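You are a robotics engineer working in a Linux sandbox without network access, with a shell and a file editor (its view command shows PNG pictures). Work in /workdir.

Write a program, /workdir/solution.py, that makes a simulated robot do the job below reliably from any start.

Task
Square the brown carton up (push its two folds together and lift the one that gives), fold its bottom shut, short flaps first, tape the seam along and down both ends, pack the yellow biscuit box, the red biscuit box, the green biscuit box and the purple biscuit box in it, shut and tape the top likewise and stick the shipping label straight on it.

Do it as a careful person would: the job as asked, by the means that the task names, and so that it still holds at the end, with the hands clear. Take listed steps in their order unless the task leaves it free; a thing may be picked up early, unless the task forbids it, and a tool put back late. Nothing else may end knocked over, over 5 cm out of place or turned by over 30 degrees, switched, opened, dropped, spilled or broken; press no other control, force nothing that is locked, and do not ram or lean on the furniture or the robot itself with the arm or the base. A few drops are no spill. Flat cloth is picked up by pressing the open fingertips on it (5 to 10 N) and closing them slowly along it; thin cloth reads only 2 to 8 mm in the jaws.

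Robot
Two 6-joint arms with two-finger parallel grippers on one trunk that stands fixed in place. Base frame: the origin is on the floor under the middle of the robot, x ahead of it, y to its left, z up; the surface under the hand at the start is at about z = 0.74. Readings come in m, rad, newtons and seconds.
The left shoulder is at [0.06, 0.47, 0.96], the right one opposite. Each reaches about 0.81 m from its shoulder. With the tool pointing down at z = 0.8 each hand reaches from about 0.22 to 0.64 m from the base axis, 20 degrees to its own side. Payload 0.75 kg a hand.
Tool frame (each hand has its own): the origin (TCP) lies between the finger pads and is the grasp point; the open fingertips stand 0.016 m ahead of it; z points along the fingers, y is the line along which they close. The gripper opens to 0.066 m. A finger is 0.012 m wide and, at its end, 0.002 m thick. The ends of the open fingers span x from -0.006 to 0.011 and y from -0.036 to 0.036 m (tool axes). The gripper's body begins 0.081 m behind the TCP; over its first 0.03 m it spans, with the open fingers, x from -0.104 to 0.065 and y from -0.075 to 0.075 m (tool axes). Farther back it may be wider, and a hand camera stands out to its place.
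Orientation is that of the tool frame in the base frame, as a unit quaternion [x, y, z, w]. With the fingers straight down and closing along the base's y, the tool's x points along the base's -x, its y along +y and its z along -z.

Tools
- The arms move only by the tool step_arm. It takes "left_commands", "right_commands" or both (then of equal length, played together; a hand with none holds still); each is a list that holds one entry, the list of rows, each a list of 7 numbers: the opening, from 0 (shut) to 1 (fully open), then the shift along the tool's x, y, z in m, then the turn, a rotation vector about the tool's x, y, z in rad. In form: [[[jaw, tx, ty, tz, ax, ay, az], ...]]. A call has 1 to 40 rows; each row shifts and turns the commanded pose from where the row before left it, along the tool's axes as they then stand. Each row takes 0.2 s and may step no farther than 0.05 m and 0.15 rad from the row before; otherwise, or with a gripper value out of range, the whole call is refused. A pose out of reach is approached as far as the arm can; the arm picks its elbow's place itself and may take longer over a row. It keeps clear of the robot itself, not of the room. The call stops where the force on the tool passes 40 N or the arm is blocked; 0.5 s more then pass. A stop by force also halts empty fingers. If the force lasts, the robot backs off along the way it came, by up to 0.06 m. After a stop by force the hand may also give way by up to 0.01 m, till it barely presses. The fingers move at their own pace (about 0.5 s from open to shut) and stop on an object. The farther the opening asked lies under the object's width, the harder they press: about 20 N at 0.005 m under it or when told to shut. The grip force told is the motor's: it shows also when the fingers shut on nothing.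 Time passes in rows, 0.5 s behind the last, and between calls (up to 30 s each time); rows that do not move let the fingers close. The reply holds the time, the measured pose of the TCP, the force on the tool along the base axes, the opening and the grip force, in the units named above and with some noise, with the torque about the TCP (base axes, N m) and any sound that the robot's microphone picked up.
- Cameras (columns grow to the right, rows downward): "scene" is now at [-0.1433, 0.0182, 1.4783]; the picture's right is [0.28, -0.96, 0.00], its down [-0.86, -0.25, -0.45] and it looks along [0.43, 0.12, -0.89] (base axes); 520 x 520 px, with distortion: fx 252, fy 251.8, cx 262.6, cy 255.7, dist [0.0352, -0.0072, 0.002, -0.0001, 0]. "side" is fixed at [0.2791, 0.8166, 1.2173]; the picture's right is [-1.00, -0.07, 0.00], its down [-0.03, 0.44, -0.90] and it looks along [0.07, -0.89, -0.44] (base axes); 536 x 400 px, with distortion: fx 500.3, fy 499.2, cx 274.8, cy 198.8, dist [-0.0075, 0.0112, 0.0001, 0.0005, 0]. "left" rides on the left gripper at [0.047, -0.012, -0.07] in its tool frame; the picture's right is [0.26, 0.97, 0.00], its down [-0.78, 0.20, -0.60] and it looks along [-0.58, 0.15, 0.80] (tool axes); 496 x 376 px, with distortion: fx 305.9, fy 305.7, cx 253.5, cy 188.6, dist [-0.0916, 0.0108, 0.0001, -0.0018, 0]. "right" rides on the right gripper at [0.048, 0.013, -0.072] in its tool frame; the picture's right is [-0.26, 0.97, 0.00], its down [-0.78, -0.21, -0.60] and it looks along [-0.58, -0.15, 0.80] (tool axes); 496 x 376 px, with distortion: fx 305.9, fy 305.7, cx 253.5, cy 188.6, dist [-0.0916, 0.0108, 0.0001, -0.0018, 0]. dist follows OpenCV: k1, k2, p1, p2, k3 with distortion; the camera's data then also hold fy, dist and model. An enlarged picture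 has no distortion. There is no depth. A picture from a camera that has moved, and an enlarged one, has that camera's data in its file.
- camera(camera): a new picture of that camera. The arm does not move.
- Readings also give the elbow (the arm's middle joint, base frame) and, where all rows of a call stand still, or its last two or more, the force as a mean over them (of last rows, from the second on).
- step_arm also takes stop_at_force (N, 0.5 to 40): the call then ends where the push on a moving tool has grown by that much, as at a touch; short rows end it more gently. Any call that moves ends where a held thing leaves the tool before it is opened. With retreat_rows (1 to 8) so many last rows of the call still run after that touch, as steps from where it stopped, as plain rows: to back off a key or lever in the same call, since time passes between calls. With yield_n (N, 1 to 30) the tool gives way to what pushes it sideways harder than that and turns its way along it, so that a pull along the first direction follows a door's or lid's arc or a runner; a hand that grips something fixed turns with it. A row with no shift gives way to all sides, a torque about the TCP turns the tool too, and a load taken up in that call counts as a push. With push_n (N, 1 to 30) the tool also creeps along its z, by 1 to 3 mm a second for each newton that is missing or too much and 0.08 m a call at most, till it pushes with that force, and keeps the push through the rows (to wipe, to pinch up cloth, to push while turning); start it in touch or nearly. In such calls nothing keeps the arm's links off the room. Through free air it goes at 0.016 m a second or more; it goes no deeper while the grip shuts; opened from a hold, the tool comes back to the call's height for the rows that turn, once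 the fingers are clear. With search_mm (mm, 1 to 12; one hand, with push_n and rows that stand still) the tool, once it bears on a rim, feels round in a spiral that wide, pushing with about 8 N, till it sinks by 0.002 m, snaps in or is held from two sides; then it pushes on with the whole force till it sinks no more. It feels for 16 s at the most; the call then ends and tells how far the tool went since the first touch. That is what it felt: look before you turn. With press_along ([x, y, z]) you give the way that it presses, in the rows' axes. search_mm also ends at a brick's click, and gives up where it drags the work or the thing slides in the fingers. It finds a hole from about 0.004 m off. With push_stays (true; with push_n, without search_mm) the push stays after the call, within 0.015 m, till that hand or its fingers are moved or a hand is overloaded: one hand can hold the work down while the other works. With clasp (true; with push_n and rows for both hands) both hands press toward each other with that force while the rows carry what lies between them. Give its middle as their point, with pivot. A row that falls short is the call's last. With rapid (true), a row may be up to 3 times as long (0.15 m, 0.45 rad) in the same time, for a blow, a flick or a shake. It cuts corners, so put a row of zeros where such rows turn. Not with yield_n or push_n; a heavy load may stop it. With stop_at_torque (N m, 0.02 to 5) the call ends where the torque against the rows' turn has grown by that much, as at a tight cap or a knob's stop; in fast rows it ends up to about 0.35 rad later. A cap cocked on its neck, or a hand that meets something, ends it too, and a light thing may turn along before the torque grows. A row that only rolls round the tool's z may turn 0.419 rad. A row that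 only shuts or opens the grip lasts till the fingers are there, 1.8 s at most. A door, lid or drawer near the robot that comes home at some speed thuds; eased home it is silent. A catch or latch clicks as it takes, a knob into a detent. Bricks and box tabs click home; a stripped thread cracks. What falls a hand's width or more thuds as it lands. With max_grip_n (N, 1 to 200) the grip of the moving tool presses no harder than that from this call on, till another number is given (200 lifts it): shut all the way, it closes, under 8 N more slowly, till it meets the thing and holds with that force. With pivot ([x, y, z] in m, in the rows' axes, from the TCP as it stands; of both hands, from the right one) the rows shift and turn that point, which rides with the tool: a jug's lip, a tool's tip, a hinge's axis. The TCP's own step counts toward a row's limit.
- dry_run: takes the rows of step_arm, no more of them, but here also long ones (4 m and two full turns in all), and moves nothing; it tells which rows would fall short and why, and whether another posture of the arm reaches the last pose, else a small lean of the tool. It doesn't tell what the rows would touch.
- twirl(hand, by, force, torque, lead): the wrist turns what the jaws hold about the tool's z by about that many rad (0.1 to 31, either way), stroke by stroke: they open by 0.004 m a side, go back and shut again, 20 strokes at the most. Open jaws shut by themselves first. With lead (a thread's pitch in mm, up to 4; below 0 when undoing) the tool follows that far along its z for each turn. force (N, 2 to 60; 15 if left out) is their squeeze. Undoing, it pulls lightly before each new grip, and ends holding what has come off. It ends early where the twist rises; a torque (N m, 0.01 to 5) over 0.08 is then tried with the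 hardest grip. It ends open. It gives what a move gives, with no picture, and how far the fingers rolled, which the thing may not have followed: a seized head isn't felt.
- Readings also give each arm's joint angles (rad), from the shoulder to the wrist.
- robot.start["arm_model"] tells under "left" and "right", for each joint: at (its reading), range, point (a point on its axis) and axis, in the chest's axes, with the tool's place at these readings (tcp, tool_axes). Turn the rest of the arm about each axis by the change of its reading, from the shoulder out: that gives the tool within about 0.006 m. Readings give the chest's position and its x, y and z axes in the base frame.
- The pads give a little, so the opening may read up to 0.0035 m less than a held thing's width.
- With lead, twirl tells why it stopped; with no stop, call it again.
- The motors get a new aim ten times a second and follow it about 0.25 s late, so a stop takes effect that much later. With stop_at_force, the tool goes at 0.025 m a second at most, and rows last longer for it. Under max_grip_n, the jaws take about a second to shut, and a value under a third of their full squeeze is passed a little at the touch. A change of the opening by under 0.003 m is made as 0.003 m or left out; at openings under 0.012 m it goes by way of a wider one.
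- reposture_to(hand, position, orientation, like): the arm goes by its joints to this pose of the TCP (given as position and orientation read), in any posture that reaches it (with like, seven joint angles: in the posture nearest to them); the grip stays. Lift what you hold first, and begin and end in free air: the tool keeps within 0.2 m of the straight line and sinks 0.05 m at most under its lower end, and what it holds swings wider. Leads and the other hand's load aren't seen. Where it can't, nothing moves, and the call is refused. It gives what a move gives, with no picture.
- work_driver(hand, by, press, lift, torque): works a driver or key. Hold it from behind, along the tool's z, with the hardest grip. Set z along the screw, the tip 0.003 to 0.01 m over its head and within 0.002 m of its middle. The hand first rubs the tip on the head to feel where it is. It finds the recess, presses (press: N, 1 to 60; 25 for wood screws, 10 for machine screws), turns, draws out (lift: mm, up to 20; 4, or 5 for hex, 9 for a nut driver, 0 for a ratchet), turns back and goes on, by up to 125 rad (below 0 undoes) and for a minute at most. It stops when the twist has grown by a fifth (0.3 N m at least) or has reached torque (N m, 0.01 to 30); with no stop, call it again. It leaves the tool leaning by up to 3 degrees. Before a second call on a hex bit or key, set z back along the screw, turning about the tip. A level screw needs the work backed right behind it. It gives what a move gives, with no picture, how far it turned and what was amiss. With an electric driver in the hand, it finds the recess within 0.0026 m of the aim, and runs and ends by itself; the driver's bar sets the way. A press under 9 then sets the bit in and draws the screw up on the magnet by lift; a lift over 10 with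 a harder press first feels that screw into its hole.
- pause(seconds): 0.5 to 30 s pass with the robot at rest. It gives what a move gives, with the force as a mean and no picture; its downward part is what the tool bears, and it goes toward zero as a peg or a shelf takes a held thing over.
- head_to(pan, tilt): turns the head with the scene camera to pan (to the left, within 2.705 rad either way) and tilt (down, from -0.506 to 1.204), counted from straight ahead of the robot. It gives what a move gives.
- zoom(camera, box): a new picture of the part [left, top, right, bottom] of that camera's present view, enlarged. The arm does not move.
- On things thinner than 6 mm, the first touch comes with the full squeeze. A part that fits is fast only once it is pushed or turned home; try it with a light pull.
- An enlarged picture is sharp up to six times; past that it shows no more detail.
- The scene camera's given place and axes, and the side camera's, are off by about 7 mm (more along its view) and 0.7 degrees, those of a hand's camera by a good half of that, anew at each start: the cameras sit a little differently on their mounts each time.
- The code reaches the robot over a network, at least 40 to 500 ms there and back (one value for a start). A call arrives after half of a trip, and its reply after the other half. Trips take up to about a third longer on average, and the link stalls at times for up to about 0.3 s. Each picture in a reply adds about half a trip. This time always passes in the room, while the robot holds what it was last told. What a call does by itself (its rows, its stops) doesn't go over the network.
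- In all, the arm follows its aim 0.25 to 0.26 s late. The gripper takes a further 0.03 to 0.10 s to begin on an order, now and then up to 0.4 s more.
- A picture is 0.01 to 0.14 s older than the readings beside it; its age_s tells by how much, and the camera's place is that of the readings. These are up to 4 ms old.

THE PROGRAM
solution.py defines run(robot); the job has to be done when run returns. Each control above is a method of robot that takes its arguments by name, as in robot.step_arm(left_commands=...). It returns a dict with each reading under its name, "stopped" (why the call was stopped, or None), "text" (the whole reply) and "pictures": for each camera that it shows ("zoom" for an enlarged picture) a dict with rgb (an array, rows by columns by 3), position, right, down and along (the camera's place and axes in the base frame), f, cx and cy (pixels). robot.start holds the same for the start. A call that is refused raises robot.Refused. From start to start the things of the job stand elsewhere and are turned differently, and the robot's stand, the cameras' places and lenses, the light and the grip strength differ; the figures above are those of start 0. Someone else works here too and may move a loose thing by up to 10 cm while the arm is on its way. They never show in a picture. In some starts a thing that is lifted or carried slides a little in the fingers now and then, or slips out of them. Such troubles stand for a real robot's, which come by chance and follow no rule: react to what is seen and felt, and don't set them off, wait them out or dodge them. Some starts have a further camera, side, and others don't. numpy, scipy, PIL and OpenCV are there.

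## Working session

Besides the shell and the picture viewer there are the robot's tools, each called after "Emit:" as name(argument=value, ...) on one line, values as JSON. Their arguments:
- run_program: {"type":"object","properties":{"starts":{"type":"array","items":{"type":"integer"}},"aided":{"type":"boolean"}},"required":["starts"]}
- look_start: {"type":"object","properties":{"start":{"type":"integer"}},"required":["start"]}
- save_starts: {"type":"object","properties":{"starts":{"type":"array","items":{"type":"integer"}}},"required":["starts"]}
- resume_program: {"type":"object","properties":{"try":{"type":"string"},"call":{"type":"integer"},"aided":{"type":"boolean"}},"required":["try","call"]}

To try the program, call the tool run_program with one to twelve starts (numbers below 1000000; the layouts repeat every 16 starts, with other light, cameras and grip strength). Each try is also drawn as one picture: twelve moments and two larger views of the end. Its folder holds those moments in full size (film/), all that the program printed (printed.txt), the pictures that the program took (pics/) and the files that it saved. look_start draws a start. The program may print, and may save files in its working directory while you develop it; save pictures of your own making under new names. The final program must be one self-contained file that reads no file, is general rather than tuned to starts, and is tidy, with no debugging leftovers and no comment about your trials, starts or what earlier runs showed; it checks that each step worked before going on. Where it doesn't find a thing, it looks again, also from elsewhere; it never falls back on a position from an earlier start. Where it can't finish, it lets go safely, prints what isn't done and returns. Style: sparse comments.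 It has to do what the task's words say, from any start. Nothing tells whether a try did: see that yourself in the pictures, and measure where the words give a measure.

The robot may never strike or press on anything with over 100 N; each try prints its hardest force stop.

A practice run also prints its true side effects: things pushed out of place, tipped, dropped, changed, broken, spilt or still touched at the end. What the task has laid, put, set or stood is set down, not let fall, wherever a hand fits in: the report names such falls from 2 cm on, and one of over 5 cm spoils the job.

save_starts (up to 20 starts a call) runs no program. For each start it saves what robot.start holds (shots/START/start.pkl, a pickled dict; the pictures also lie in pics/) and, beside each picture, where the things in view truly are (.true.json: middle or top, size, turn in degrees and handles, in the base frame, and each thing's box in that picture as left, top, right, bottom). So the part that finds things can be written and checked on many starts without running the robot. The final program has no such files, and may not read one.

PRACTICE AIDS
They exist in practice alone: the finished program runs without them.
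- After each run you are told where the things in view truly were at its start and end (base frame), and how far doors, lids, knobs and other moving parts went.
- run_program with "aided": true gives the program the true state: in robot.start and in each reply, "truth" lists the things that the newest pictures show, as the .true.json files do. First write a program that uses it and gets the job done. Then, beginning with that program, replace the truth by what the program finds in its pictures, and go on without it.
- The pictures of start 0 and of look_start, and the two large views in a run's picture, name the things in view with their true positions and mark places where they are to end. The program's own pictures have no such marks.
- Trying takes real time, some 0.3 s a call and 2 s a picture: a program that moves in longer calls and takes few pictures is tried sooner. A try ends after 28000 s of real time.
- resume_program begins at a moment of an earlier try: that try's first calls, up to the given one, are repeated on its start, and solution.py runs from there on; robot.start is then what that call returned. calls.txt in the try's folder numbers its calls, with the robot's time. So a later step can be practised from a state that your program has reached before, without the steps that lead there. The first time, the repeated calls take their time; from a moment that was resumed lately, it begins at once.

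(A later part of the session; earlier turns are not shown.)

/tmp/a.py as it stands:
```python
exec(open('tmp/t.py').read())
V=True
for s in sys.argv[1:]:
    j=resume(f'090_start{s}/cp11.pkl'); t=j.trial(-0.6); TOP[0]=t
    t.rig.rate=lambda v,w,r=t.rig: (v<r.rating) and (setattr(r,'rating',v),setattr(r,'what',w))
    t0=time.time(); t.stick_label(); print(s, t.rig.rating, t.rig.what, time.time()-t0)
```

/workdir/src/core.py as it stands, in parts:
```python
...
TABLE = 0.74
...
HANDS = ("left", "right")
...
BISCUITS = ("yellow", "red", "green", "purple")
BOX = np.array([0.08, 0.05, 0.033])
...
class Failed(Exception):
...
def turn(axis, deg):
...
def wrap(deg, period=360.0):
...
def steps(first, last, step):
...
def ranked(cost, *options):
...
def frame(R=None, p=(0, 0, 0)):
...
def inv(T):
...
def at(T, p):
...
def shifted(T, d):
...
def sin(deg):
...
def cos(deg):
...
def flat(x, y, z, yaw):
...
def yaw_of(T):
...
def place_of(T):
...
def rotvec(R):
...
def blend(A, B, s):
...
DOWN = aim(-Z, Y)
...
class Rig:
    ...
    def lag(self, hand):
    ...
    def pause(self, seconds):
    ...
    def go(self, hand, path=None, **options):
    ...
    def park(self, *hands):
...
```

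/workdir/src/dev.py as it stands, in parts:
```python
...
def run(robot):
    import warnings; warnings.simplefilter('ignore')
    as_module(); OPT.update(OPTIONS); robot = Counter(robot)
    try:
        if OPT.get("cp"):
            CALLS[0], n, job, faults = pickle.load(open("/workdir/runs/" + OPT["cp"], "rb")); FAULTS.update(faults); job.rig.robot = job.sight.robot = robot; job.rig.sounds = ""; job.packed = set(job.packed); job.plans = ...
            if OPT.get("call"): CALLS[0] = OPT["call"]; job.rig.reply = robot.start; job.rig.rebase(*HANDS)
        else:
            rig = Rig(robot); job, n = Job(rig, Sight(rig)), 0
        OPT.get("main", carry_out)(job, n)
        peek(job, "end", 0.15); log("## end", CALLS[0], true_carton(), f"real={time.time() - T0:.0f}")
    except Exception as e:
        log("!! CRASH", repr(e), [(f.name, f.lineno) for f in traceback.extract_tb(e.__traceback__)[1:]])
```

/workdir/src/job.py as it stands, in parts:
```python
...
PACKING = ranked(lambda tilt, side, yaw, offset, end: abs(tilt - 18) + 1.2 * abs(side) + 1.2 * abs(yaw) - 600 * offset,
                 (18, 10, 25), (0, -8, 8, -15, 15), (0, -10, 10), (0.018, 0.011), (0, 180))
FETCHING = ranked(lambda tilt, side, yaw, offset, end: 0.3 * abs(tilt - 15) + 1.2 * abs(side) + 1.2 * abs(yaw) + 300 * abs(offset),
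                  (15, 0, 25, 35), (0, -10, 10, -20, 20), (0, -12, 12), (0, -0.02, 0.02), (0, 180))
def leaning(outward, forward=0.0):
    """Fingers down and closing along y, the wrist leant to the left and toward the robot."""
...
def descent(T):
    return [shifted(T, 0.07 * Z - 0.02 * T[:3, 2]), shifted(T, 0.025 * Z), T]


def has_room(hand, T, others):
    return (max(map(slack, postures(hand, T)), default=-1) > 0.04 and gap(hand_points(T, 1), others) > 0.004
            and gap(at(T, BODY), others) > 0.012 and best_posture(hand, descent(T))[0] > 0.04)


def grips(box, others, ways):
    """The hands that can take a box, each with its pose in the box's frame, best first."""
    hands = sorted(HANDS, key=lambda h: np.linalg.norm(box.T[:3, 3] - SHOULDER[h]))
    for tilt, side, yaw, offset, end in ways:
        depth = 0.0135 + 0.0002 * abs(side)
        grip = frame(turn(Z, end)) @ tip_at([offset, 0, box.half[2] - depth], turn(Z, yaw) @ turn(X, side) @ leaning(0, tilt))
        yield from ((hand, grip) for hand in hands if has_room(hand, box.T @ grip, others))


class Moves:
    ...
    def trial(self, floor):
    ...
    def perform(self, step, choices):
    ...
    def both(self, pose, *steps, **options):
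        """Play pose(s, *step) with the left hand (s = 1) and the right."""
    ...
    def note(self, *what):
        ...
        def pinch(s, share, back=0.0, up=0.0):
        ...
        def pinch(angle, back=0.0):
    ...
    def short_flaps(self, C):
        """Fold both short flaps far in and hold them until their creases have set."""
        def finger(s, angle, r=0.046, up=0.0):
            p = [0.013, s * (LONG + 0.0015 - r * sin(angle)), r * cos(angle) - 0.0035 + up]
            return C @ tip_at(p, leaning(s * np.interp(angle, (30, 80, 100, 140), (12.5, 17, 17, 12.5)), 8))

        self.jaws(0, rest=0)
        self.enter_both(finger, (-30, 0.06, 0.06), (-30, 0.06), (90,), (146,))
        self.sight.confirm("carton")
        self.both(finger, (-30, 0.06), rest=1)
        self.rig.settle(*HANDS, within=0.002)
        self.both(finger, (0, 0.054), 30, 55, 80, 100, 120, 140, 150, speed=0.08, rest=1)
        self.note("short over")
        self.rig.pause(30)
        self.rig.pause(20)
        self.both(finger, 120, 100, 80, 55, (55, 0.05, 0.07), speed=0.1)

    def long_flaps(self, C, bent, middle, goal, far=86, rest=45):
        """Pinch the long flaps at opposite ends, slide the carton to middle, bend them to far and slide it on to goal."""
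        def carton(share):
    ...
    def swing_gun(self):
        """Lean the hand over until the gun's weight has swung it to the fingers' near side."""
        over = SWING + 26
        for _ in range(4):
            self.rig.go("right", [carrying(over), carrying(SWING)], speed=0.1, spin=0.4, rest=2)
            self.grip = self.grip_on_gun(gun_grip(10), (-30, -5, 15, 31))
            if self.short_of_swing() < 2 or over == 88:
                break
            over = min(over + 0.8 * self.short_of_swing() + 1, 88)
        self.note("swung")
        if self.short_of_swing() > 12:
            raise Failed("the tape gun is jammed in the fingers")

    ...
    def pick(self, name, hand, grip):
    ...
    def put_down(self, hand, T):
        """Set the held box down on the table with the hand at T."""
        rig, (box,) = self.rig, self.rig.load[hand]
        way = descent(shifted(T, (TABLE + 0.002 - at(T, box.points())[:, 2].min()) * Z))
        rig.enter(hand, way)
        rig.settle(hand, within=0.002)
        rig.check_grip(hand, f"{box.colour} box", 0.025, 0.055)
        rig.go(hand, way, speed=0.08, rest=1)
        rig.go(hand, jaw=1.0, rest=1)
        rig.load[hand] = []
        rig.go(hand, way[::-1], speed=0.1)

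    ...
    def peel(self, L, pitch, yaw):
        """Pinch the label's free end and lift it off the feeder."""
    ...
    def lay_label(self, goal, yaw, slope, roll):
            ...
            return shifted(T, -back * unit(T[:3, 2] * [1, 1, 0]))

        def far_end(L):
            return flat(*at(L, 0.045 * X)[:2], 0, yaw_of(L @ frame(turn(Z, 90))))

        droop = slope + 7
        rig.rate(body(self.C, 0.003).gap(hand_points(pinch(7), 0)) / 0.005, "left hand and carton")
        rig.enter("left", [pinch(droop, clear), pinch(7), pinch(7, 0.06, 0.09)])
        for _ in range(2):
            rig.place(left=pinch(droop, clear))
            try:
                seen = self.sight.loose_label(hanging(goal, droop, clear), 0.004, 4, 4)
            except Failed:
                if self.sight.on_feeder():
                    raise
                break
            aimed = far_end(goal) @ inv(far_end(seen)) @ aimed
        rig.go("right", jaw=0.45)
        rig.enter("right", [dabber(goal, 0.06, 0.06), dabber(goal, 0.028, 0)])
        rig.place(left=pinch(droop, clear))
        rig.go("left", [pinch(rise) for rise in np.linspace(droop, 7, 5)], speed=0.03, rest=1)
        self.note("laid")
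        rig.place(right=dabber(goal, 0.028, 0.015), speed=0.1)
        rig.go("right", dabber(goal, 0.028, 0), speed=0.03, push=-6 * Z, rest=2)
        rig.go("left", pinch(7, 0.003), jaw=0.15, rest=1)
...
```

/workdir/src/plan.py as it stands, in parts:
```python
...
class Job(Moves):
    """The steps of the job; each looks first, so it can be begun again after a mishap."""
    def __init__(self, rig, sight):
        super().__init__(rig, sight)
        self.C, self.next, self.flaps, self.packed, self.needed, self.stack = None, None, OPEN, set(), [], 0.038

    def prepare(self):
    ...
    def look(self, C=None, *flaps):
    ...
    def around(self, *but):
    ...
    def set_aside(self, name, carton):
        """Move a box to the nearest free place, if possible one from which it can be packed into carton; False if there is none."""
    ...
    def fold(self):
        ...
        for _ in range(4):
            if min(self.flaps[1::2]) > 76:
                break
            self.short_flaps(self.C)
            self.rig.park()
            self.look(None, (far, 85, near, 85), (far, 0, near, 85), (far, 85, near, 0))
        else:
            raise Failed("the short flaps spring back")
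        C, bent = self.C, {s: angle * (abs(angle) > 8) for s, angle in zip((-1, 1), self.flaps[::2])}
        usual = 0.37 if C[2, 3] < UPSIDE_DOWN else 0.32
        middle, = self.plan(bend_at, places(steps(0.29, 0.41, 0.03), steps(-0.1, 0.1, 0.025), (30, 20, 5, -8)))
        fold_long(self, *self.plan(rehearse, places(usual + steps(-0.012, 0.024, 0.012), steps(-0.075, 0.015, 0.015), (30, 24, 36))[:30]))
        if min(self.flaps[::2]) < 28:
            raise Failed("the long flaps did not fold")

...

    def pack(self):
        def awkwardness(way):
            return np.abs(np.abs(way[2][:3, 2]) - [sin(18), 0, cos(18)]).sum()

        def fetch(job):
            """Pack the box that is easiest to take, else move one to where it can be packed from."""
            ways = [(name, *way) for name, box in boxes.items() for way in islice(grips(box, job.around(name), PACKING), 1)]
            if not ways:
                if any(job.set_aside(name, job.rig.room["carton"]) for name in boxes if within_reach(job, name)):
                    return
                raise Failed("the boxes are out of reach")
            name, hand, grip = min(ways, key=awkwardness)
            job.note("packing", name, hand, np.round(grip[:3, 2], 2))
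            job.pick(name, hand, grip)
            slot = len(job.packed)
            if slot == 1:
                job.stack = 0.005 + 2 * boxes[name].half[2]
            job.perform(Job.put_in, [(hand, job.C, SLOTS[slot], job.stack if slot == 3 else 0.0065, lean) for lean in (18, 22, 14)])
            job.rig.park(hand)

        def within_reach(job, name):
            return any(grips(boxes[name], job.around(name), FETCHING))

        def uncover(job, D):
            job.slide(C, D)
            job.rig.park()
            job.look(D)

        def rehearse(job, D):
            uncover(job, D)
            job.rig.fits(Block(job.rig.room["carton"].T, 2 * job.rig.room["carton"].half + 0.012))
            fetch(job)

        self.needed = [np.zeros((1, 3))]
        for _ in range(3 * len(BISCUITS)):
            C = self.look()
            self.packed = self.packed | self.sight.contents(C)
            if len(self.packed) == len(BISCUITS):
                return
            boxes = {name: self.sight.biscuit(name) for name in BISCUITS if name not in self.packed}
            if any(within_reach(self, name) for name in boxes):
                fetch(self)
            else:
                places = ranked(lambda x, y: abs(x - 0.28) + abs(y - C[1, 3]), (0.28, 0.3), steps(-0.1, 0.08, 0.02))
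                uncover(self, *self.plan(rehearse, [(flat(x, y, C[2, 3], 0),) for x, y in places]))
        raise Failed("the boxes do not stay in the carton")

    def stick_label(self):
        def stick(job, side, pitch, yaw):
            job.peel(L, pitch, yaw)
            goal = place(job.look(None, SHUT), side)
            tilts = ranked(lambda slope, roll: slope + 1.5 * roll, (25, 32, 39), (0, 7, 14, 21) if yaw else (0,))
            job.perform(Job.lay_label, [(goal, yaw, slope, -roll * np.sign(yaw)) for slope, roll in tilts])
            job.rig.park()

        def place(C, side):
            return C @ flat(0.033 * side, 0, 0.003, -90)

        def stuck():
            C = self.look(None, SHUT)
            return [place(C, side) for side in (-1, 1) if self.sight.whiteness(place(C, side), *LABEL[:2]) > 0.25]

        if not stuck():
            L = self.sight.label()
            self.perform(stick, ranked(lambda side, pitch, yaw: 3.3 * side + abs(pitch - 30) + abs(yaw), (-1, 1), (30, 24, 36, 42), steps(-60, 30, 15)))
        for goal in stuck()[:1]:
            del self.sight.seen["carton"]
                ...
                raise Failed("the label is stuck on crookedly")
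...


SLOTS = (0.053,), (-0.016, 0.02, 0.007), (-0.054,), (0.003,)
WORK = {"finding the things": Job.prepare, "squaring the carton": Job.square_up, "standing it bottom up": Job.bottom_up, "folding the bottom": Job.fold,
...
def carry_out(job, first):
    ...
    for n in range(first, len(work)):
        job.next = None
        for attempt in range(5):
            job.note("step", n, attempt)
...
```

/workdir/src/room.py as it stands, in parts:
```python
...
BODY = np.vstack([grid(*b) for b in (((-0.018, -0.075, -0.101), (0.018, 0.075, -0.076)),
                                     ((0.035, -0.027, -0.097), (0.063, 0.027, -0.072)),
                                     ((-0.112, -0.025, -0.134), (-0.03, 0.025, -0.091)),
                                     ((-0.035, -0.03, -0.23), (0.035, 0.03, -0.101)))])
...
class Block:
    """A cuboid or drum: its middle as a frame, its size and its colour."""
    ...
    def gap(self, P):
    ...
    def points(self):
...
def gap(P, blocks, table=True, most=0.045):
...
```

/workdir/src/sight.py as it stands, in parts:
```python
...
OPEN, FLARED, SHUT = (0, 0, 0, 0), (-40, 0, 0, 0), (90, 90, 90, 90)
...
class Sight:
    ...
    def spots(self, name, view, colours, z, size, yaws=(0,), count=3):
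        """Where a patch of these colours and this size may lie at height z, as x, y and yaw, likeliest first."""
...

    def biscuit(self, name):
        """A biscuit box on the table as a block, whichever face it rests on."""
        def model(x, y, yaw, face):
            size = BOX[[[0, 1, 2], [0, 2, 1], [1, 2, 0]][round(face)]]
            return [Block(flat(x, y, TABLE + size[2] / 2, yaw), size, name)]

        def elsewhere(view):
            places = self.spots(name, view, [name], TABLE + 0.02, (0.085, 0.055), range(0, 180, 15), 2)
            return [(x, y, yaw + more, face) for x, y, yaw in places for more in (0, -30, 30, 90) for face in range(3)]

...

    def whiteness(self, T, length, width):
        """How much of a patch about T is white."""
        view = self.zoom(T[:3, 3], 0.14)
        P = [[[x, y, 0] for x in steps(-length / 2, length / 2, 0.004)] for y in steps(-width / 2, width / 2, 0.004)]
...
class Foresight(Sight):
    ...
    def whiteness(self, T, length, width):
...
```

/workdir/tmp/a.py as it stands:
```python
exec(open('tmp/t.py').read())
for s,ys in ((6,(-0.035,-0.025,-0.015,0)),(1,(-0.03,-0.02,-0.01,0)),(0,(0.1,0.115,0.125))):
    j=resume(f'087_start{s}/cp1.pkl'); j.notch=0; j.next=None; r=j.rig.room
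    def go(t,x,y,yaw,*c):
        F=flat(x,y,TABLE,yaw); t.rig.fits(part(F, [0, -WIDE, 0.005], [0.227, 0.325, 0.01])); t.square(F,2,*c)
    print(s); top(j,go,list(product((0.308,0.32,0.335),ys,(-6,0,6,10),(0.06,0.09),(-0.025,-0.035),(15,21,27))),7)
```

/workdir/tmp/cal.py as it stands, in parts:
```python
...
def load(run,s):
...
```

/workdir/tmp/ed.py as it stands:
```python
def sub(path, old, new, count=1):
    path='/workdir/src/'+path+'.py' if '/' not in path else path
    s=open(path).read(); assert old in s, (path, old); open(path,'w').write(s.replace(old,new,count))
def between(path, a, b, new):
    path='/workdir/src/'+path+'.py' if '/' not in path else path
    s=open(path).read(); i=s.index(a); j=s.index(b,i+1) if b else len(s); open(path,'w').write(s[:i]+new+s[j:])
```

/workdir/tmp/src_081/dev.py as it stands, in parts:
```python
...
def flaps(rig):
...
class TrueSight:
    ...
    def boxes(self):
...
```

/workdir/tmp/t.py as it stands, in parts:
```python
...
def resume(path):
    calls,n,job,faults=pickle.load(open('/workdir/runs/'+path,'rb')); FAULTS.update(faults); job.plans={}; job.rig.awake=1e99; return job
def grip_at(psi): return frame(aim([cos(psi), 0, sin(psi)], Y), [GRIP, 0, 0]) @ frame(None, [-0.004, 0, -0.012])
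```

```bash
cd /workdir && ls runs/093_start22/*.jpg | tr '\n' ' '; python3 mont.py 2 500 runs/093_start22/v0828_label.jpg runs/093_start22/v0832_label.jpg runs/093_start22/v0837_laid.jpg runs/093_start22/v0863_label.jpg
```

```text
runs/093_start22/v0811_carton.jpg runs/093_start22/v0814_feeder.jpg runs/093_start22/v0817_confirm_feeder.jpg runs/093_start22/v0822_peeled.jpg runs/093_start22/v0823_carton.jpg runs/093_start22/v0828_label.jpg runs/093_start22/v0832_label.jpg runs/093_start22/v0837_laid.jpg runs/093_start22/v0860_carton.jpg runs/093_start22/v0863_label.jpg runs/093_start22/v0864_end.jpg 
```

View /workdir/tmp/m.png

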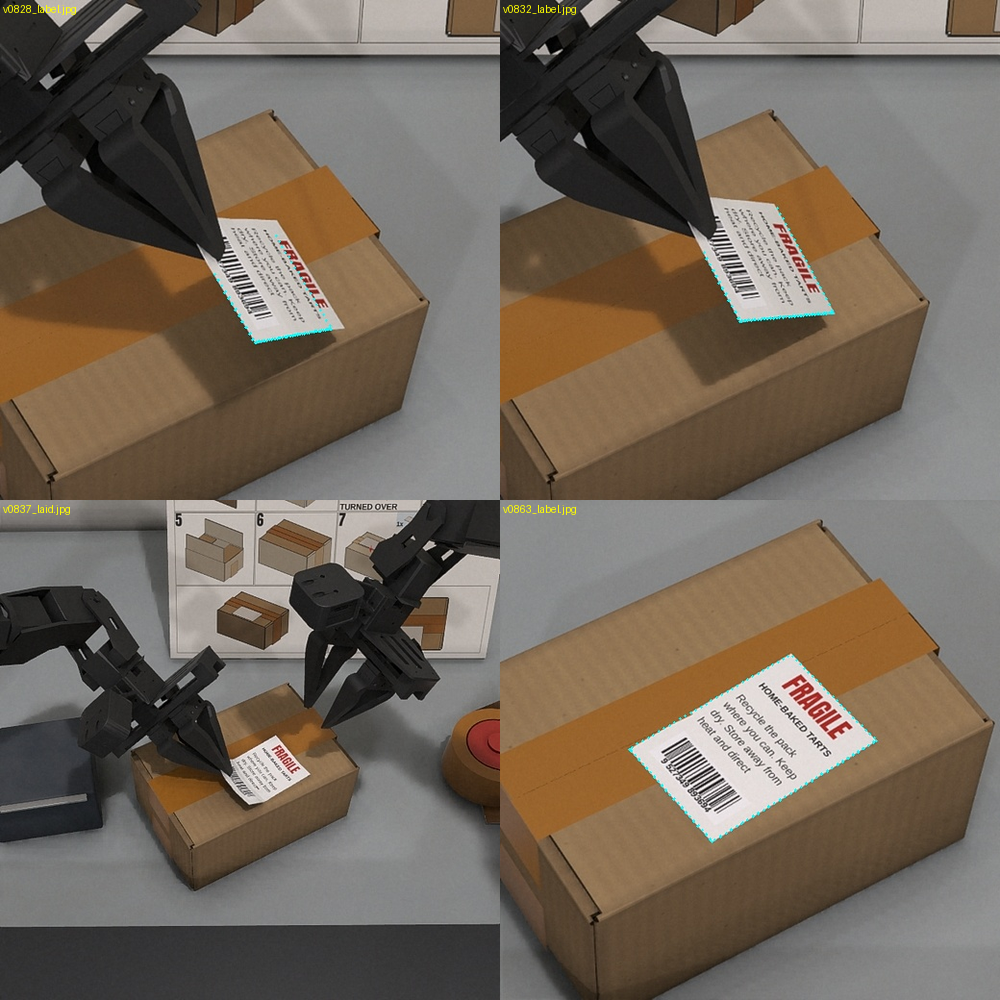

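```bash
cd /workdir && cat > /tmp/e4.py <<'EOF'
exec(open('/workdir/tmp/ed.py').read())
between('plan','        def stick(job, side','        def place(C, side)','''        def stick(job, pitch, yaw):
            job.peel(L, pitch, yaw)
            C = job.look(None, SHUT)
            ways = ranked(lambda side, slope, roll: 3 * side + slope + 2 * roll, (-1, 1), (25, 32, 39), (0, 7, 14, 21) if yaw else (0,))
            job.perform(Job.lay_label, [(place(C, side), yaw, slope, -roll * np.sign(yaw)) for side, slope, roll in ways])
            job.rig.park()

''')
sub('plan','ranked(lambda side, pitch, yaw: 3.3 * side + abs(pitch - 30) + abs(yaw), (-1, 1), (30, 24, 36, 42), steps(-60, 30, 15))','ranked(lambda pitch, yaw: abs(pitch - 30) + abs(yaw), (30, 24, 36, 42), steps(-60, 30, 15))')
sub('job','''            return flat(*at(L, 0.045 * X)[:2], 0, yaw_of(L @ frame(turn(Z, 90))))
''','''            """Where it will lie; its width steers it more than its length."""
            return flat(*at(L, 0.045 * X)[:2], 0, yaw_of(L) + 0.75 * wrap(yaw_of(L @ frame(turn(Z, 90))) - 90 - yaw_of(L)))
''')
sub('job','''        for _ in range(2):
            rig.place(left=pinch(droop, clear))''','''        for gain in (1, 0.6):
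            rig.place(left=pinch(droop, clear))''')
sub('job','aimed = far_end(goal) @ inv(far_end(seen)) @ aimed','aimed = blend(aimed, far_end(goal) @ inv(far_end(seen)) @ aimed, gain)')
EOF
python3 /tmp/e4.py; ./B ''; python3 /tmp/a.py 22 23 17;  cat > /tmp/b.py <<'EOF'
exec(open('tmp/t.py').read())
V=True
j=resume('090_start24/cp8.pkl')
for n in ('yellow','green','purple'): del j.rig.room[n], j.sight.seen[n]
j.C=flat(0.285,-0.009,j.C[2,3],0.6); j.packed={'yellow','green','purple'}
t=j.trial(-0.6); TOP[0]=t
t.rig.rate=lambda v,w,r=t.rig: (v<r.rating) and (setattr(r,'rating',v),setattr(r,'what',w))
t0=time.time(); t.pack(); print(t.rig.rating,t.rig.what,time.time()-t0)
EOF
python3 /tmp/b.py
```

```text
     rated stick 0.64 [42 -60]
     rated lay_label 0.91 [(0.401 -0.015 -61) -60 32 14]
22 0.6923367261975113 left hand and feeder 0.9542264938354492
     rated stick 1.00 [30 -30]
     rated lay_label 0.99 [(0.403 -0.012 -63) -30 25 -0]
23 1.0  0.3569908142089844
     rated stick 1.00 [30 0]
     rated lay_label 1.00 [(0.340 -0.045 -62) 0 25 0]
17 1.0  0.13919496536254883
     rated rehearse 0.65 [(0.280 0.000 0)]
     packing red left [ 0.42  0.07 -0.91]
     rated put_in 1.00 [left (0.280 0.000 0) [0.003] 0.038 18]
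0.6488302200905045 left hand and feeder 1.2554903030395508
```

```bash
cd /workdir && sed -i 's/ranked(lambda side, slope, roll: 3 \* side/ranked(lambda side, slope, roll: 5 * side/' src/plan.py && cat > src/exp.py <<'EOF'
def third(job, n):
    for k in ('yellow','green','purple'): del job.rig.room[k], job.sight.seen[k]
    job.stack = 0.038
    carry_out(job, n)
EOF
EXP=1 ./B 'watch=True, tries=3, cp="090_start24/cp8.pkl", call=562, main=third'
```

```text
(no output)
```

Emit:
resume_program(try="090_start24", call=562, aided=true)

```text
start 24: the program ran to its end; ended at 1597 s after 193 calls; force stops 0; side effects: none; picture: runs/094_start24/film.png
truly, at the start (base frame, m): yellow biscuit box middle [0.351, 0.206, 0.756], turned 88.0 degrees; brown carton inside top [0.261, 0.013, 0.811], turned -78.0 degrees; red biscuit box middle [0.521, 0.059, 0.756], turned 8.0 degrees; green biscuit box middle [0.512, -0.09, 0.756], turned 178.0 degrees; purple biscuit box middle [0.556, -0.197, 0.756], turned -39.0 degrees; shipping label middle [0.478, 0.17, 0.815], turned -79.0 degrees; cashew cookie middle [0.341, 0.337, 0.759], turned 4.0 degrees; label feeder middle [0.515, 0.178, 0.777], turned -79.0 degrees; cashew cookie middle [0.399, 0.337, 0.759], turned 51.0 degrees; chocolate tart middle [0.283, 0.337, 0.759], turned -90.0 degrees; brown carton left top flap middle [0.368, 0.069, 0.748], turned to 0.0 degrees (shut 90.0, open 0.0); baked pineapple tart middle [0.457, 0.337, 0.759], turned -43.0 degrees; brown carton left wall middle [0.293, 0.053, 0.748], turned to 2.0 degrees (shut 90.0, open 0.0); chocolate tart middle [0.341, 0.395, 0.759], turned -43.0 degrees; brown carton front top flap middle [0.378, 0.038, 0.742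], turned to 0.0 degrees (shut 90.0, open 0.0); chocolate tart middle [0.399, 0.395, 0.759], turned 51.0 degrees
truly, at the end (base frame, m): brown carton middle [0.431, -0.027, 0.787], turned -82.0 degrees; yellow biscuit box middle [0.371, 0.035, 0.764], turned 11.0 degrees; brown carton inside top [0.362, -0.036, 0.748], turned -82.0 degrees; red biscuit box middle [0.372, -0.033, 0.793], turned -18.0 degrees; green biscuit box middle [0.383, -0.027, 0.76], turned -170.0 degrees; purple biscuit box middle [0.389, -0.097, 0.764], turned -174.0 degrees; shipping label middle [0.478, 0.17, 0.815], turned -79.0 degrees; cashew cookie middle [0.283, 0.453, 0.759], turned -90.0 degrees; tiffin handle middle [0.32, 0.595, 0.769], turned -90.0 degrees; baked pineapple tart middle [0.341, 0.453, 0.759], turned 51.0 degrees; baked pineapple tart middle [0.283, 0.395, 0.759], turned 4.0 degrees; black thumb nut middle [0.25, 0.563, 0.749], turned -90.0 degrees; chocolate tart middle [0.341, 0.395, 0.759], turned -43.0 degrees; chocolate tart middle [0.399, 0.453, 0.759], turned 4.0 degrees; chocolate tart middle [0.283, 0.337, 0.759], turned -90.0 degrees; chocolate tart middle [0.399, 0.395, 0.759], turned 51.0 degrees
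truly, parts that move: brown carton left top flap turns from 90 (shut) to 0 (open) degrees: 0 at the start, -0.3 to 106.3 on the way, 62.6 at the end; brown carton left wall turns from 90 (shut) to 0 (open) degrees: 2 at the start, 2 to 135 on the way, 88.2 at the end; brown carton front top flap turns from 90 (shut) to 0 (open) degrees: 0 at the start, -75 to 2.1 on the way, -17.2 at the end; brown carton back bottom flap turns from 90 (shut) to 0 (open) degrees: 0 at the start, -0.5 to 90.6 on the way, 89.9 at the end; brown carton back wall turns from 90 (shut) to 0 (open) degrees: 178 at the start, 45 to 178 on the way, 91.8 at the end; brown carton left bottom flap turns from 90 (shut) to 0 (open) degrees: 0 at the start, -0.9 to 139.1 on the way, 89.7 at the end; brown carton front bottom flap turns from 90 (shut) to 0 (open) degrees: 0 at the start, -0.9 to 90.6 on the way, 90 at the end; brown carton back top flap turns from 90 (shut) to 0 (open) degrees: 0 at the start, -0.5 to 10.3 on the way, 1.4 at the end
```

```bash
cd /workdir && cut -c1-160 runs/094_start24/log.txt | grep -v "held\|poised\|  [0-9]* \[" | head -70
```

```text
## step 8 packing the boxes try 0 call 562 t=1097 real=441
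  563 see carton [0.285 -0.00903 0.632 89.4 -46.6 0.125 -2.97 0.138] 0.83 ?
  564 contents [95, 1, 79, 81]
  rated rehearse 0.65 [(0.280 0.000 0)]
  578 see carton [0.283 -0.00108 -0.0183 89.3 -46.6 0.0208 -3.23 0.172] 0.82 ?
  579 see carton [0.283 -0.00118 0.0368 89.4 -46.6 0.17 -2.55 0.105] 0.82 ?
  580 contents [92, 1, 94, 81]
  594 see carton [0.283 7.09e-06 -0.22 89.4 -46.4 0.242 -2.73 0.0306] 0.83 ?
  595 see carton [0.283 7.42e-05 -0.229 89.4 -46.6 0.239 -2.1 0.073] 0.83 ?
  596 contents [92, 1, 100, 81]
  612 see carton [0.283 7.09e-05 -0.19 89.4 -46.6 0.201 -3.16 0.0386] 0.82 ?
  613 see carton [0.283 0.000169 -0.23 89.4 -46.7 0.155 -3.5 0.0688] 0.82 ?
  614 contents [94, 1, 99, 82]
  630 see carton [0.284 6.69e-05 -0.625 89.3 -47.1 0.294 -3.44 0.00272] 0.84 ?
  631 see carton [0.284 0.000212 -0.648 89.3 -48.1 0.131 -2.92 0.101] 0.84 ?
  632 contents [93, 0, 91, 79]
  645 see carton [0.285 -0.000322 -0.673 89.3 -46.4 0.0184 -3.32 0.215] 0.83 ?
  646 see carton [0.285 -0.000274 -0.735 89.3 -46.1 0.134 -2.23 0.22] 0.81 ?
  647 contents [92, 1, 89, 80]
  661 see carton [0.282 0.000128 -0.246 89.4 -46.3 0.238 -2.44 -8.51e-05] 0.83 ?
  662 see carton [0.282 0.000147 -0.276 89.4 -46 0.21 -2.18 0.0495] 0.84 ?
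  663 contents [94, 0, 91, 82]
  packing red left [0.42 0.07 -0.91]
  672 see near red [-0.000164 0.000783 -0.0433] 0.69 
  674 gripped red: lag [0 1 8] [1 -5 0] o 51.0 58.4 0.280 0.000 -0 th89  ft-40
  682 down: lag [-1 -5 0] [0 -5 -1] o 51.0 58.4 0.280 0.000 -0 th89  ft-40
  687 see carton [0.282 0.000135 -0.281 89.4 -46.1 0.274 -2.5 -0.037] 0.83 ?
  688 contents [91, 127, 4, 82]
## step 9 folding the top try 0 call 688 t=1382 real=585
  689 see carton [0.282 0.00017 -0.296 89.4 -45.5 0.231 -2.24 0.146] 0.82 ?
  697 short over: lag [-7 20 -35] [-4 -13 -10] o 0.0 0.0 0.280 -0.000 -0 th89  ft-40 lt103 rt135
  704 see carton [0.282 -0.000574 -0.498 89.4 -47.1 81.1 -2.1 86.9] 0.85 ?
  rated bend_at 0.99 [(0.350 -0.025 30)]
  rated rehearse 1.00 [(0.370 -0.030 30)]
  rated long_flaps 0.99 [(0.282 -0.001 -0) {-1: np.float64(-47.09863993015526), 1: np.float64(-0.0)} (0.350 -0.025 30) (0.370 -0.030 30)]
  715 pinched: lag [1 2 -0] [-3 -3 -3] o 2.3 2.5 0.281 -0.000 -0 th89  ft-48 lt63 rt81
  718 slid: lag [1 -2 1] [2 -3 -3] o 2.3 2.3 0.349 -0.023 29 th89 lt63 rt81
!! 720 step_arm stopped in row 23 (left hand): the arm was blocked (hand on something outside); the commanded pose i 
!! TROUBLE 720 stopped in row 23 (left hand): the arm was blocked (hand on something outside); the commanded pose is now the  ['fold', 'fold_long', 'long_flaps'
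## step 9 folding the top try 1 call 730 t=1533 real=676
  731 see carton [0.269 0.0128 6.08 89.4 37.8 85.7 55.8 85.9] 0.09 ?
  733 see carton [0.363 -0.0384 7.6 88.3 -68.3 79.1 0.143 87] 0.82 ?
  rated bend_at -0.60 None
!! TROUBLE 734 the hands have no room for it ['fold', 'plan', 'choose']
## step 9 folding the top try 2 call 744 t=1576 real=716
  745 see carton [0.362 -0.0386 7.78 88.5 -67.6 79.3 0.462 86.8] 0.84 ?
  rated bend_at -0.60 None
!! TROUBLE 745 the hands have no room for it ['fold', 'plan', 'choose']
## step 9 folding the top try 3 call 755 t=1597 real=729
!! CRASH SystemError('stop') [('third', 2449), ('carry_out', 2293), ('job_note', 2409)]
```

```bash
cd /workdir && python3 mont.py 3 450 runs/094_start24/v0672_near_red.jpg runs/094_start24/v0675_*.jpg runs/094_start24/v0683_*.jpg runs/094_start24/v0687_carton.jpg runs/094_start24/v0698_*.jpg runs/094_start24/v0704_carton.jpg; grep -h "short over" runs/089*/log.txt runs/090*/log.txt | grep "ft-" | cut -c1-120; grep -h "gripped" runs/089*/log.txt runs/090*/log.txt | grep -o " o [0-9.]* [0-9.]*" | tr ' ' '\n' | awk '$1>40 && $1<55' | sort -n | tr '\n' ' '
```

```text
  668 short over: lag [-4 13 -10] [-8 -10 -13] o 0.0 0.0 0.273 -0.015 -0 th90  ft-40 lt134 rt134
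  609 short over: lag [-5 10 -12] [-6 -11 -12] o 0.0 0.0 0.281 -0.014 2 th90  ft-39 lt134 rt134
  767 short over: lag [-4 12 -12] [-7 -10 -14] o 0.0 0.0 0.284 -0.012 -0 th90  ft-39 lt134 rt134
  660 short over: lag [-4 10 -15] [-5 -13 -12] o 0.0 0.0 0.275 -0.008 3 th90  ft-38 lt134 rt134
  627 short over: lag [-7 9 -14] [-8 -11 -14] o 0.0 0.0 0.285 -0.011 1 th90  ft-40 lt134 rt134
  667 short over: lag [-4 13 -12] [-6 -10 -15] o 0.0 0.0 0.280 -0.009 -0 th88  ft-41 lt134 rt135
  720 short over: lag [-9 10 -12] [-8 -9 -13] o 0.0 0.0 0.282 -0.012 1 th90  ft-40 lt134 rt135
  794 short over: lag [-3 10 -12] [-5 -10 -12] o 0.0 0.0 0.279 -0.006 0 th89  ft-40 lt134 rt134
  635 short over: lag [-7 12 -11] [-5 -12 -11] o 0.0 0.0 0.280 -0.011 0 th89  ft-41 lt134 rt134
  626 short over: lag [-5 10 -14] [-8 -11 -12] o 0.0 0.0 0.283 -0.003 2 th90  ft-40 lt134 rt134
  671 short over: lag [-4 12 -12] [-5 -13 -11] o 0.0 0.0 0.280 -0.023 -0 th89  ft-40 lt134 rt134
41.4 41.4 48.1 48.1 48.2 48.2 48.2 48.2 48.2 48.2 48.2 48.2 48.2 48.2 48.2 48.2 48.2 48.3 48.3 48.3 48.3 48.3 48.3 48.3 48.3 48.3 48.3 48.3 48.3 48.3 48.3 48.3 48.3 48.3 48.3 48.3 48.3 48.3 48.3 48.3 48.4 48.4 48.4 48.5 48.5 48.5 48.5 48.5 48.5 48.5 48.6 48.6 48.6 48.6 48.6 48.6 48.6 48.6 48.6 48.6 48.6 48.6 48.7 48.7 48.8 48.8 50.0 50.0 50.0 50.2 50.2 50.3 50.3 50.4 50.4 50.4 50.5 51.3 52.2 52.2 54.4 54.4 54.4 54.4 54.5 54.5 
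```

View /workdir/tmp/m.png

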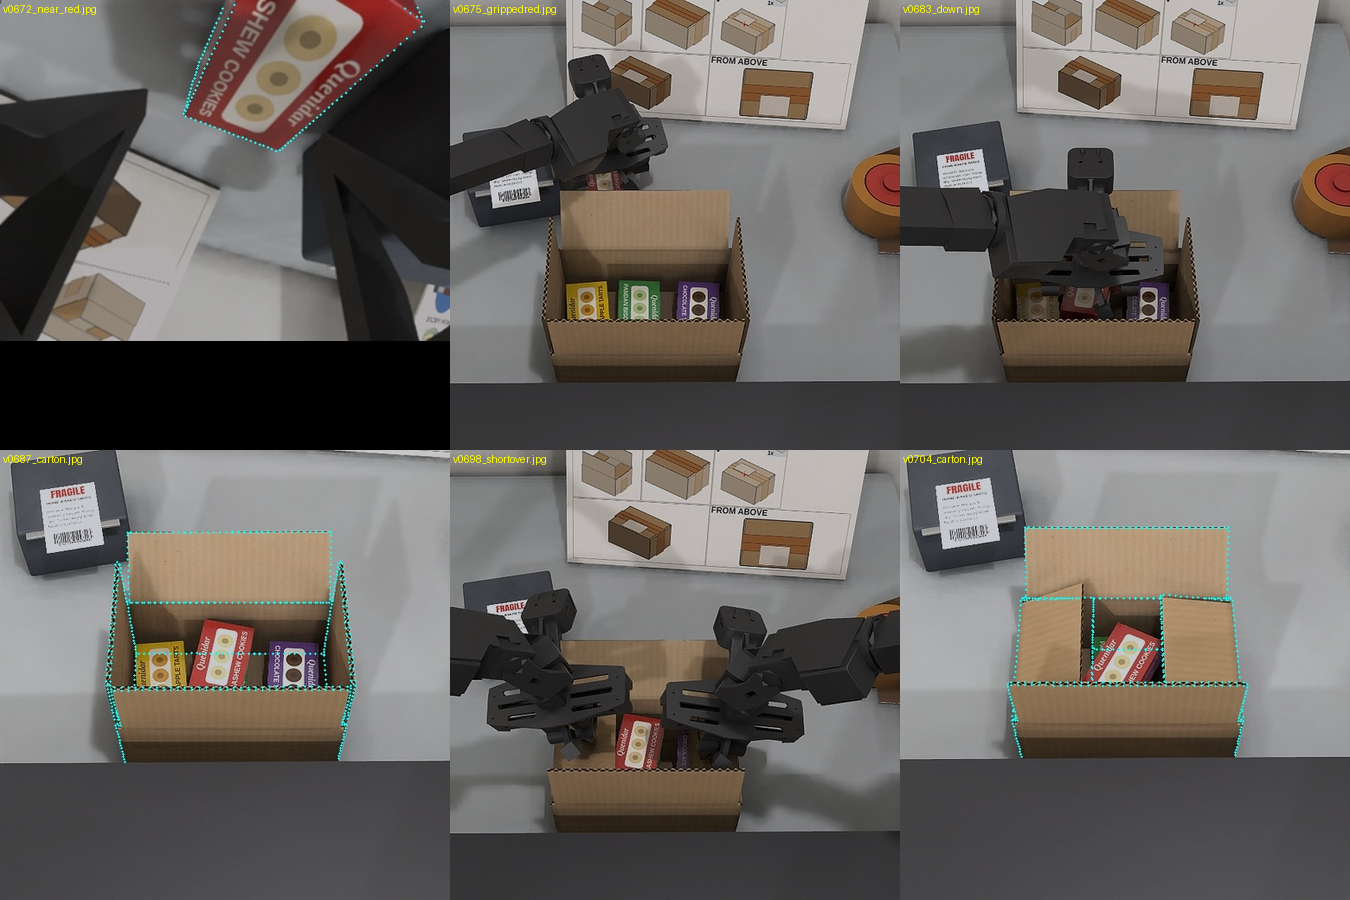

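```bash
cd /workdir && cat > /tmp/e5.py <<'EOF'
exec(open('/workdir/tmp/ed.py').read())
sub('job','''    return [shifted(T, 0.07 * Z - 0.02 * T[:3, 2]), shifted(T, 0.025 * Z), T]''',
'''    """The way down to a box, from higher up if it lies on another."""
    return [shifted(T, 0.07 * Z - 0.02 * T[:3, 2] if T[2, 3] < TABLE + 0.06 else 0.14 * Z), shifted(T, 0.025 * Z), T]''')
sub('job','''        """Set the held box down on the table with the hand at T."""
        rig, (box,) = self.rig, self.rig.load[hand]
        way = descent(shifted(T, (TABLE + 0.002 - at(T, box.points())[:, 2].min()) * Z))
''','''        """Set the held box down with the hand at T."""
        rig, (box,) = self.rig, self.rig.load[hand]
        way = descent(shifted(T, 0.002 * Z))
''')
sub('job','''        rig.go(hand, way, speed=0.08, rest=1)
        self.note("down")''','''        if floor > 0.02:
            rig.place(**{hand: way[:3]}, speed=0.08)
        rig.go(hand, way[2 * (floor > 0.02):], speed=0.08, rest=1)
        self.note("down")''')
sub('job','''        """Fold both short flaps far in and hold them until their creases have set."""''','''        """Fold both short flaps far in and hold them until their creases have set; returns whether both went all the way."""''')
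sub('job','''        self.rig.pause(30)
        self.rig.pause(20)
        self.both(finger, 120, 100, 80, 55, (55, 0.05, 0.07), speed=0.1)
''','''        self.rig.pause(30)
        self.rig.pause(20)
        free = all(self.rig.lag(hand)[2] > -0.024 for hand in HANDS)
        self.both(finger, 120, 100, 80, 55, (55, 0.05, 0.07), speed=0.1)
        return free
''')
sub('sight','''    def biscuit(self, name):
        """A biscuit box on the table as a block, whichever face it rests on."""''','''    def biscuit(self, name, floor=TABLE):
        """A biscuit box as a block, whichever face it rests on."""''')
sub('sight','flat(x, y, TABLE + size[2] / 2, yaw), size, name)]','flat(x, y, floor + size[2] / 2, yaw), size, name)]')
sub('sight','places = self.spots(name, view, [name], TABLE + 0.02,','places = self.spots(name, view, [name], floor + 0.02,')
between('plan','    def pack(self):','        def uncover(job, D)','''    def pack(self):
        def ways(name, obstacles):
            """The best way to take a box for packing, if any, with how awkward it is."""
            return [(np.abs(rotvec(leaning(0, 18) @ np.abs(inv(grip)[:3, :3].round()) @ DOWN)).sum(), name, hand, grip)
                    for hand, grip in islice(grips(boxes[name], obstacles, PACKING), 1)]

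        def fetch(job):
            """Pack a box, keeping the handiest for the top; else move one to where it can be packed from."""
            ways = [(name, *way) for name, box in boxes.items() for way in islice(grips(box, job.around(name), PACKING), 1)]
            if not ways:
                if any(job.set_aside(name, job.rig.room["carton"]) for name in boxes if within_reach(job, name)):
                    return
                raise Failed("the boxes are out of reach")
            handy = [name for name, box in boxes.items() if any(grips(box, job.around(*BISCUITS), PACKING[:2]))]
            name, hand, grip = min(ways, key=lambda way: ([way[0]] == handy, np.abs(np.abs(way[2][:3, 2]) - [sin(18), 0, cos(18)]).sum()))
            job.note("packing", name, hand, np.round(grip[:3, 2], 2))
            job.pick(name, hand, grip)
            if len(job.packed) == 1:
                job.stack = 0.005 + 2 * boxes[name].half[2]
            job.stow(name, hand, len(job.packed))

        def within_reach(job, name):
            return any(grips(boxes[name], job.around(name), PACKING + FETCHING))

''')
between('plan','        def ways(name, obstacles):','        def fetch(job):','')
sub('plan','''    def pack(self):
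''','''    def stow(self, name, hand, slot):
        face = np.argmin(self.rig.load[hand][0].half[2] - BOX[::-1] / 2 > 0.001)
        self.perform(Job.put_in, [(hand, self.C, SLOTS[slot], self.stack if slot == 3 else 0.0065, lean) for lean in (18, 22, 14)])
        self.rig.park(hand)
        self.sight.last[name], self.top = np.array([*place_of(self.C), face]), name

    def centre_top_box(self):
        """The short flaps have to pass the top box on both sides; returns whether they will."""
        name, box = self.top, self.sight.biscuit(self.top, TABLE + self.stack)
        reach = np.abs(at(inv(self.C), box.points())[:, 1]).max()
        self.note("top box", inv(self.C) @ box.T, reach)
        if reach > 0.033:
            for hand, grip in islice(grips(box, self.sight.seen["carton"], PACKING, 0.004), 1):
                self.pick(name, hand, grip)
                self.stow(name, hand, 3)
                return False
        del self.rig.room[name], self.sight.seen[name]
        return True

    def pack(self):
''')
sub('plan','''            if len(self.packed) == len(BISCUITS):
                return
            boxes''','''            if len(self.packed) == len(BISCUITS):
                return any(self.centre_top_box() for _ in range(3))
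            boxes''')
sub('job','''def has_room(hand, T, others):
''','''def has_room(hand, T, others, spare=0.012):
''')
sub('job','gap(at(T, BODY), others) > 0.012 and','gap(at(T, BODY), others) > spare and')
sub('job','def grips(box, others, ways):','def grips(box, others, ways, spare=0.012):')
sub('job','if has_room(hand, box.T @ grip, others))','if has_room(hand, box.T @ grip, others, spare))')
sub('plan','''        for _ in range(4):
            if min(self.flaps[1::2]) > 76:
                break
            self.short_flaps(self.C)
''','''        for _ in range(4):
            if self.creased and min(self.flaps[1::2]) > 76:
                break
            self.creased = self.short_flaps(self.C)
''')
sub('plan','''        job.next = None
        for attempt''','''        job.next, job.creased = None, False
        for attempt''')
sub('plan','''        self.C, self.next, self.flaps, self.packed, self.needed, self.stack = None, None, OPEN, set(), [], 0.038
''','''        self.C, self.G, self.next, self.flaps, self.creased = None, None, None, OPEN, False
        self.packed, self.top, self.stack, self.needed = set(), None, 0.038, []
''')
sub('plan','{s: angle * (abs(angle) > 8) for s','{s: max(angle, -50) * (abs(angle) > 8) for s')
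sub('plan','(-0.054,), (0.003,)','(-0.054,), (0.0,)')
sub('sight','''    def whiteness(self, T, length, width):
        return 0.0
''','''    def whiteness(self, T, length, width):
        return 0.0
''')
sub('/workdir/tmp/t.py','job.plans={};','job.plans={}; job.creased=False; job.top=None;')
sub('dev','job.plans = getattr(job, "plans", {});','job.plans = getattr(job, "plans", {}); job.creased = False; job.top = getattr(job, "top", None);')
EOF
python3 /tmp/e5.py; ./B ''; grep -n "^BOX" src/*.py; cat > /tmp/b.py <<'EOF'
exec(open('tmp/t.py').read())
j=resume('090_start24/cp8.pkl'); C=j.C
for yaw in (0,10,-10,-20,26,45):
  out=[]
  for x,y in ((0.017,0),(0.017,0.01),(0.005,-0.015),(0.02,0.03)):
    box=Block(C@flat(x,y,TABLE+0.038+0.0165-C[2,3],yaw),BOX,'red')
    g=list(islice(grips(box,j.sight.seen['carton'],PACKING,0.004),1))
    out.append([(h,np.round(rotvec(DOWN.T@(inv(C)@box.T@T)[:3,:3])*57.3).tolist(), round((box.T@T)[2,3]-TABLE,3)) for h,T in g])
  print(yaw,out)
EOF
python3 /tmp/b.py
```

```text
src/core.py:24:BOX = np.array([0.08, 0.05, 0.033])
0 [[('right', [0.0, -18.0, -0.0], np.float64(0.073))], [('right', [0.0, -18.0, -0.0], np.float64(0.073))], [('right', [28.0, 0.0, 178.0], np.float64(0.073))], [('left', [-8.0, -18.0, 1.0], np.float64(0.071))]]
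10 [[('right', [-2.0, -18.0, -10.0], np.float64(0.073))], [('right', [-2.0, -18.0, -10.0], np.float64(0.073))], [('right', [27.0, -2.0, 168.0], np.float64(0.073))], [('left', [-9.0, -17.0, -9.0], np.float64(0.071))]]
-10 [[('right', [2.0, -18.0, 10.0], np.float64(0.073))], [('right', [2.0, -18.0, 10.0], np.float64(0.073))], [('right', [-27.0, -2.0, -168.0], np.float64(0.073))], [('left', [-26.0, -14.0, -169.0], np.float64(0.071))]]
-20 [[('right', [3.0, -18.0, 20.0], np.float64(0.073))], [('right', [3.0, -18.0, 20.0], np.float64(0.073))], [('right', [2.0, -10.0, 20.0], np.float64(0.073))], [('left', [-23.0, -16.0, -159.0], np.float64(0.071))]]
26 [[('right', [-4.0, -18.0, -26.0], np.float64(0.073))], [('right', [-4.0, -18.0, -26.0], np.float64(0.073))], [('right', [24.0, -6.0, 152.0], np.float64(0.073))], [('left', [-12.0, -16.0, -24.0], np.float64(0.071))]]
45 [[('right', [-7.0, -17.0, -45.0], np.float64(0.073))], [('right', [-7.0, -17.0, -45.0], np.float64(0.073))], [('right', [21.0, -9.0, 134.0], np.float64(0.073))], [('left', [-7.0, -17.0, -45.0], np.float64(0.073))]]
```

```bash
cd /workdir && cat > /tmp/e6.py <<'EOF'
exec(open('/workdir/tmp/ed.py').read())
between('plan','    def stow(','    def pack(','''    def stow(self, hand, slot):
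        self.perform(Job.put_in, [(hand, self.C, SLOTS[slot], self.stack if slot == 3 else 0.0065, lean) for lean in (18, 22, 14)])
        self.rig.park(hand)

    def centre_box(self, name):
        """The short flaps have to pass the top box on both sides; returns whether there was nothing to do."""
        self.sight.last[name][:3] = place_of(self.C)
        try:
            box = self.sight.biscuit(name, TABLE + self.stack)
        except Failed:
            return True
        self.note("top box", inv(self.C) @ box.T, np.abs(at(inv(self.C), box.points())[:, 1]).max())
        if np.abs(at(inv(self.C), box.points())[:, 1]).max() > 0.033:
            for hand, grip in grips(box, self.sight.seen["carton"], PACKING, 0.004):
                self.pick(name, hand, grip)
                self.stow(hand, 3)
                return False
        del self.rig.room[name], self.sight.seen[name]
        return True

''')
sub('plan','job.stow(name, hand, len(job.packed))','job.stow(hand, len(job.packed))')
sub('plan','''            job.pick(name, hand, grip)
            if len(job.packed) == 1:''','''            job.top = name
            job.pick(name, hand, grip)
            if len(job.packed) == 1:''')
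sub('plan','return any(self.centre_top_box() for _ in range(3))','return any(self.centre_box(self.top) for _ in range(3))')
EOF
python3 /tmp/e6.py; cat > src/exp.py <<'EOF'
def third(job, n):
    for k in BISCUITS: del job.rig.room[k], job.sight.seen[k]
    job.stack = 0.038; job.top = 'red'; job.packed = set(BISCUITS)
    carry_out(job, n)
EOF
EXP=1 ./B 'watch=True, tries=3, cp="090_start24/cp8.pkl", call=686, main=third'; tail -n 3 runs/094_start24/calls.txt
```

```text
753 1593.5 s step_arm
754 1595.2 s step_arm
755 1596.8 s step_arm
```

Emit:
resume_program(try="094_start24", call=686, aided=true)

```text
start 24: the program ran to its end; ended at 1900 s after 256 calls; force stops 0; side effects: none; picture: runs/095_start24/film.png
truly, at the start (base frame, m): yellow biscuit box middle [0.351, 0.206, 0.756], turned 88.0 degrees; brown carton inside top [0.261, 0.013, 0.811], turned -78.0 degrees; red biscuit box middle [0.521, 0.059, 0.756], turned 8.0 degrees; green biscuit box middle [0.512, -0.09, 0.756], turned 178.0 degrees; purple biscuit box middle [0.556, -0.197, 0.756], turned -39.0 degrees; shipping label middle [0.478, 0.17, 0.815], turned -79.0 degrees; cashew cookie middle [0.341, 0.337, 0.759], turned 4.0 degrees; label feeder middle [0.515, 0.178, 0.777], turned -79.0 degrees; cashew cookie middle [0.399, 0.337, 0.759], turned 51.0 degrees; chocolate tart middle [0.283, 0.337, 0.759], turned -90.0 degrees; brown carton left top flap middle [0.368, 0.069, 0.748], turned to 0.0 degrees (shut 90.0, open 0.0); baked pineapple tart middle [0.457, 0.337, 0.759], turned -43.0 degrees; brown carton left wall middle [0.293, 0.053, 0.748], turned to 2.0 degrees (shut 90.0, open 0.0); chocolate tart middle [0.341, 0.395, 0.759], turned -43.0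 degrees; brown carton front top flap middle [0.378, 0.038, 0.742], turned to 0.0 degrees (shut 90.0, open 0.0); chocolate tart middle [0.399, 0.395, 0.759], turned 51.0 degrees
truly, at the end (base frame, m): brown carton middle [0.432, 0.002, 0.787], turned -62.0 degrees; yellow biscuit box middle [0.352, 0.038, 0.764], turned 32.0 degrees; red biscuit box middle [0.386, -0.022, 0.793], turned 30.0 degrees; green biscuit box middle [0.386, -0.014, 0.76], turned -152.0 degrees; purple biscuit box middle [0.417, -0.078, 0.764], turned -157.0 degrees; shipping label middle [0.342, -0.043, 0.835], turned -151.0 degrees; cashew cookie middle [0.283, 0.453, 0.759], turned -90.0 degrees; tiffin handle middle [0.32, 0.595, 0.769], turned -90.0 degrees; baked pineapple tart middle [0.341, 0.453, 0.759], turned 51.0 degrees; black thumb nut middle [0.25, 0.563, 0.749], turned -90.0 degrees; baked pineapple tart middle [0.283, 0.395, 0.759], turned 4.0 degrees; chocolate tart middle [0.341, 0.395, 0.759], turned -43.0 degrees; chocolate tart middle [0.399, 0.453, 0.759], turned 4.0 degrees; chocolate tart middle [0.283, 0.337, 0.759], turned -90.0 degrees; chocolate tart middle [0.399, 0.395, 0.759], turned 51.0 degrees; tart board middle [0.37, 0.395, 0.744], turned -90.0 degrees
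truly, parts that move: brown carton left top flap turns from 90 (shut) to 0 (open) degrees: 0 at the start, 0 to 134.6 on the way, 90 at the end; brown carton left wall turns from 90 (shut) to 0 (open) degrees: 2 at the start, 2 to 90.6 on the way, 90.6 at the end; brown carton front top flap turns from 90 (shut) to 0 (open) degrees: 0 at the start, -47.8 to 90.4 on the way, 90 at the end; brown carton left bottom flap turns from 90 (shut) to 0 (open) degrees: 89.8 at the start, 89.6 to 89.8 on the way, 89.7 at the end; brown carton back top flap turns from 90 (shut) to 0 (open) degrees: 1.2 at the start, 0 to 90.4 on the way, 90.4 at the end; brown carton back wall turns from 90 (shut) to 0 (open) degrees: 90.6 at the start, 89.4 to 90.7 on the way, 89.4 at the end; brown carton front bottom flap turns from 90 (shut) to 0 (open) degrees: 90.1 at the start, 90 to 90.1 on the way, 90 at the end; brown carton back bottom flap turns from 90 (shut) to 0 (open) degrees: 90 at the start, 90 to 90.1 on the way, 90 at the end
Done.
```

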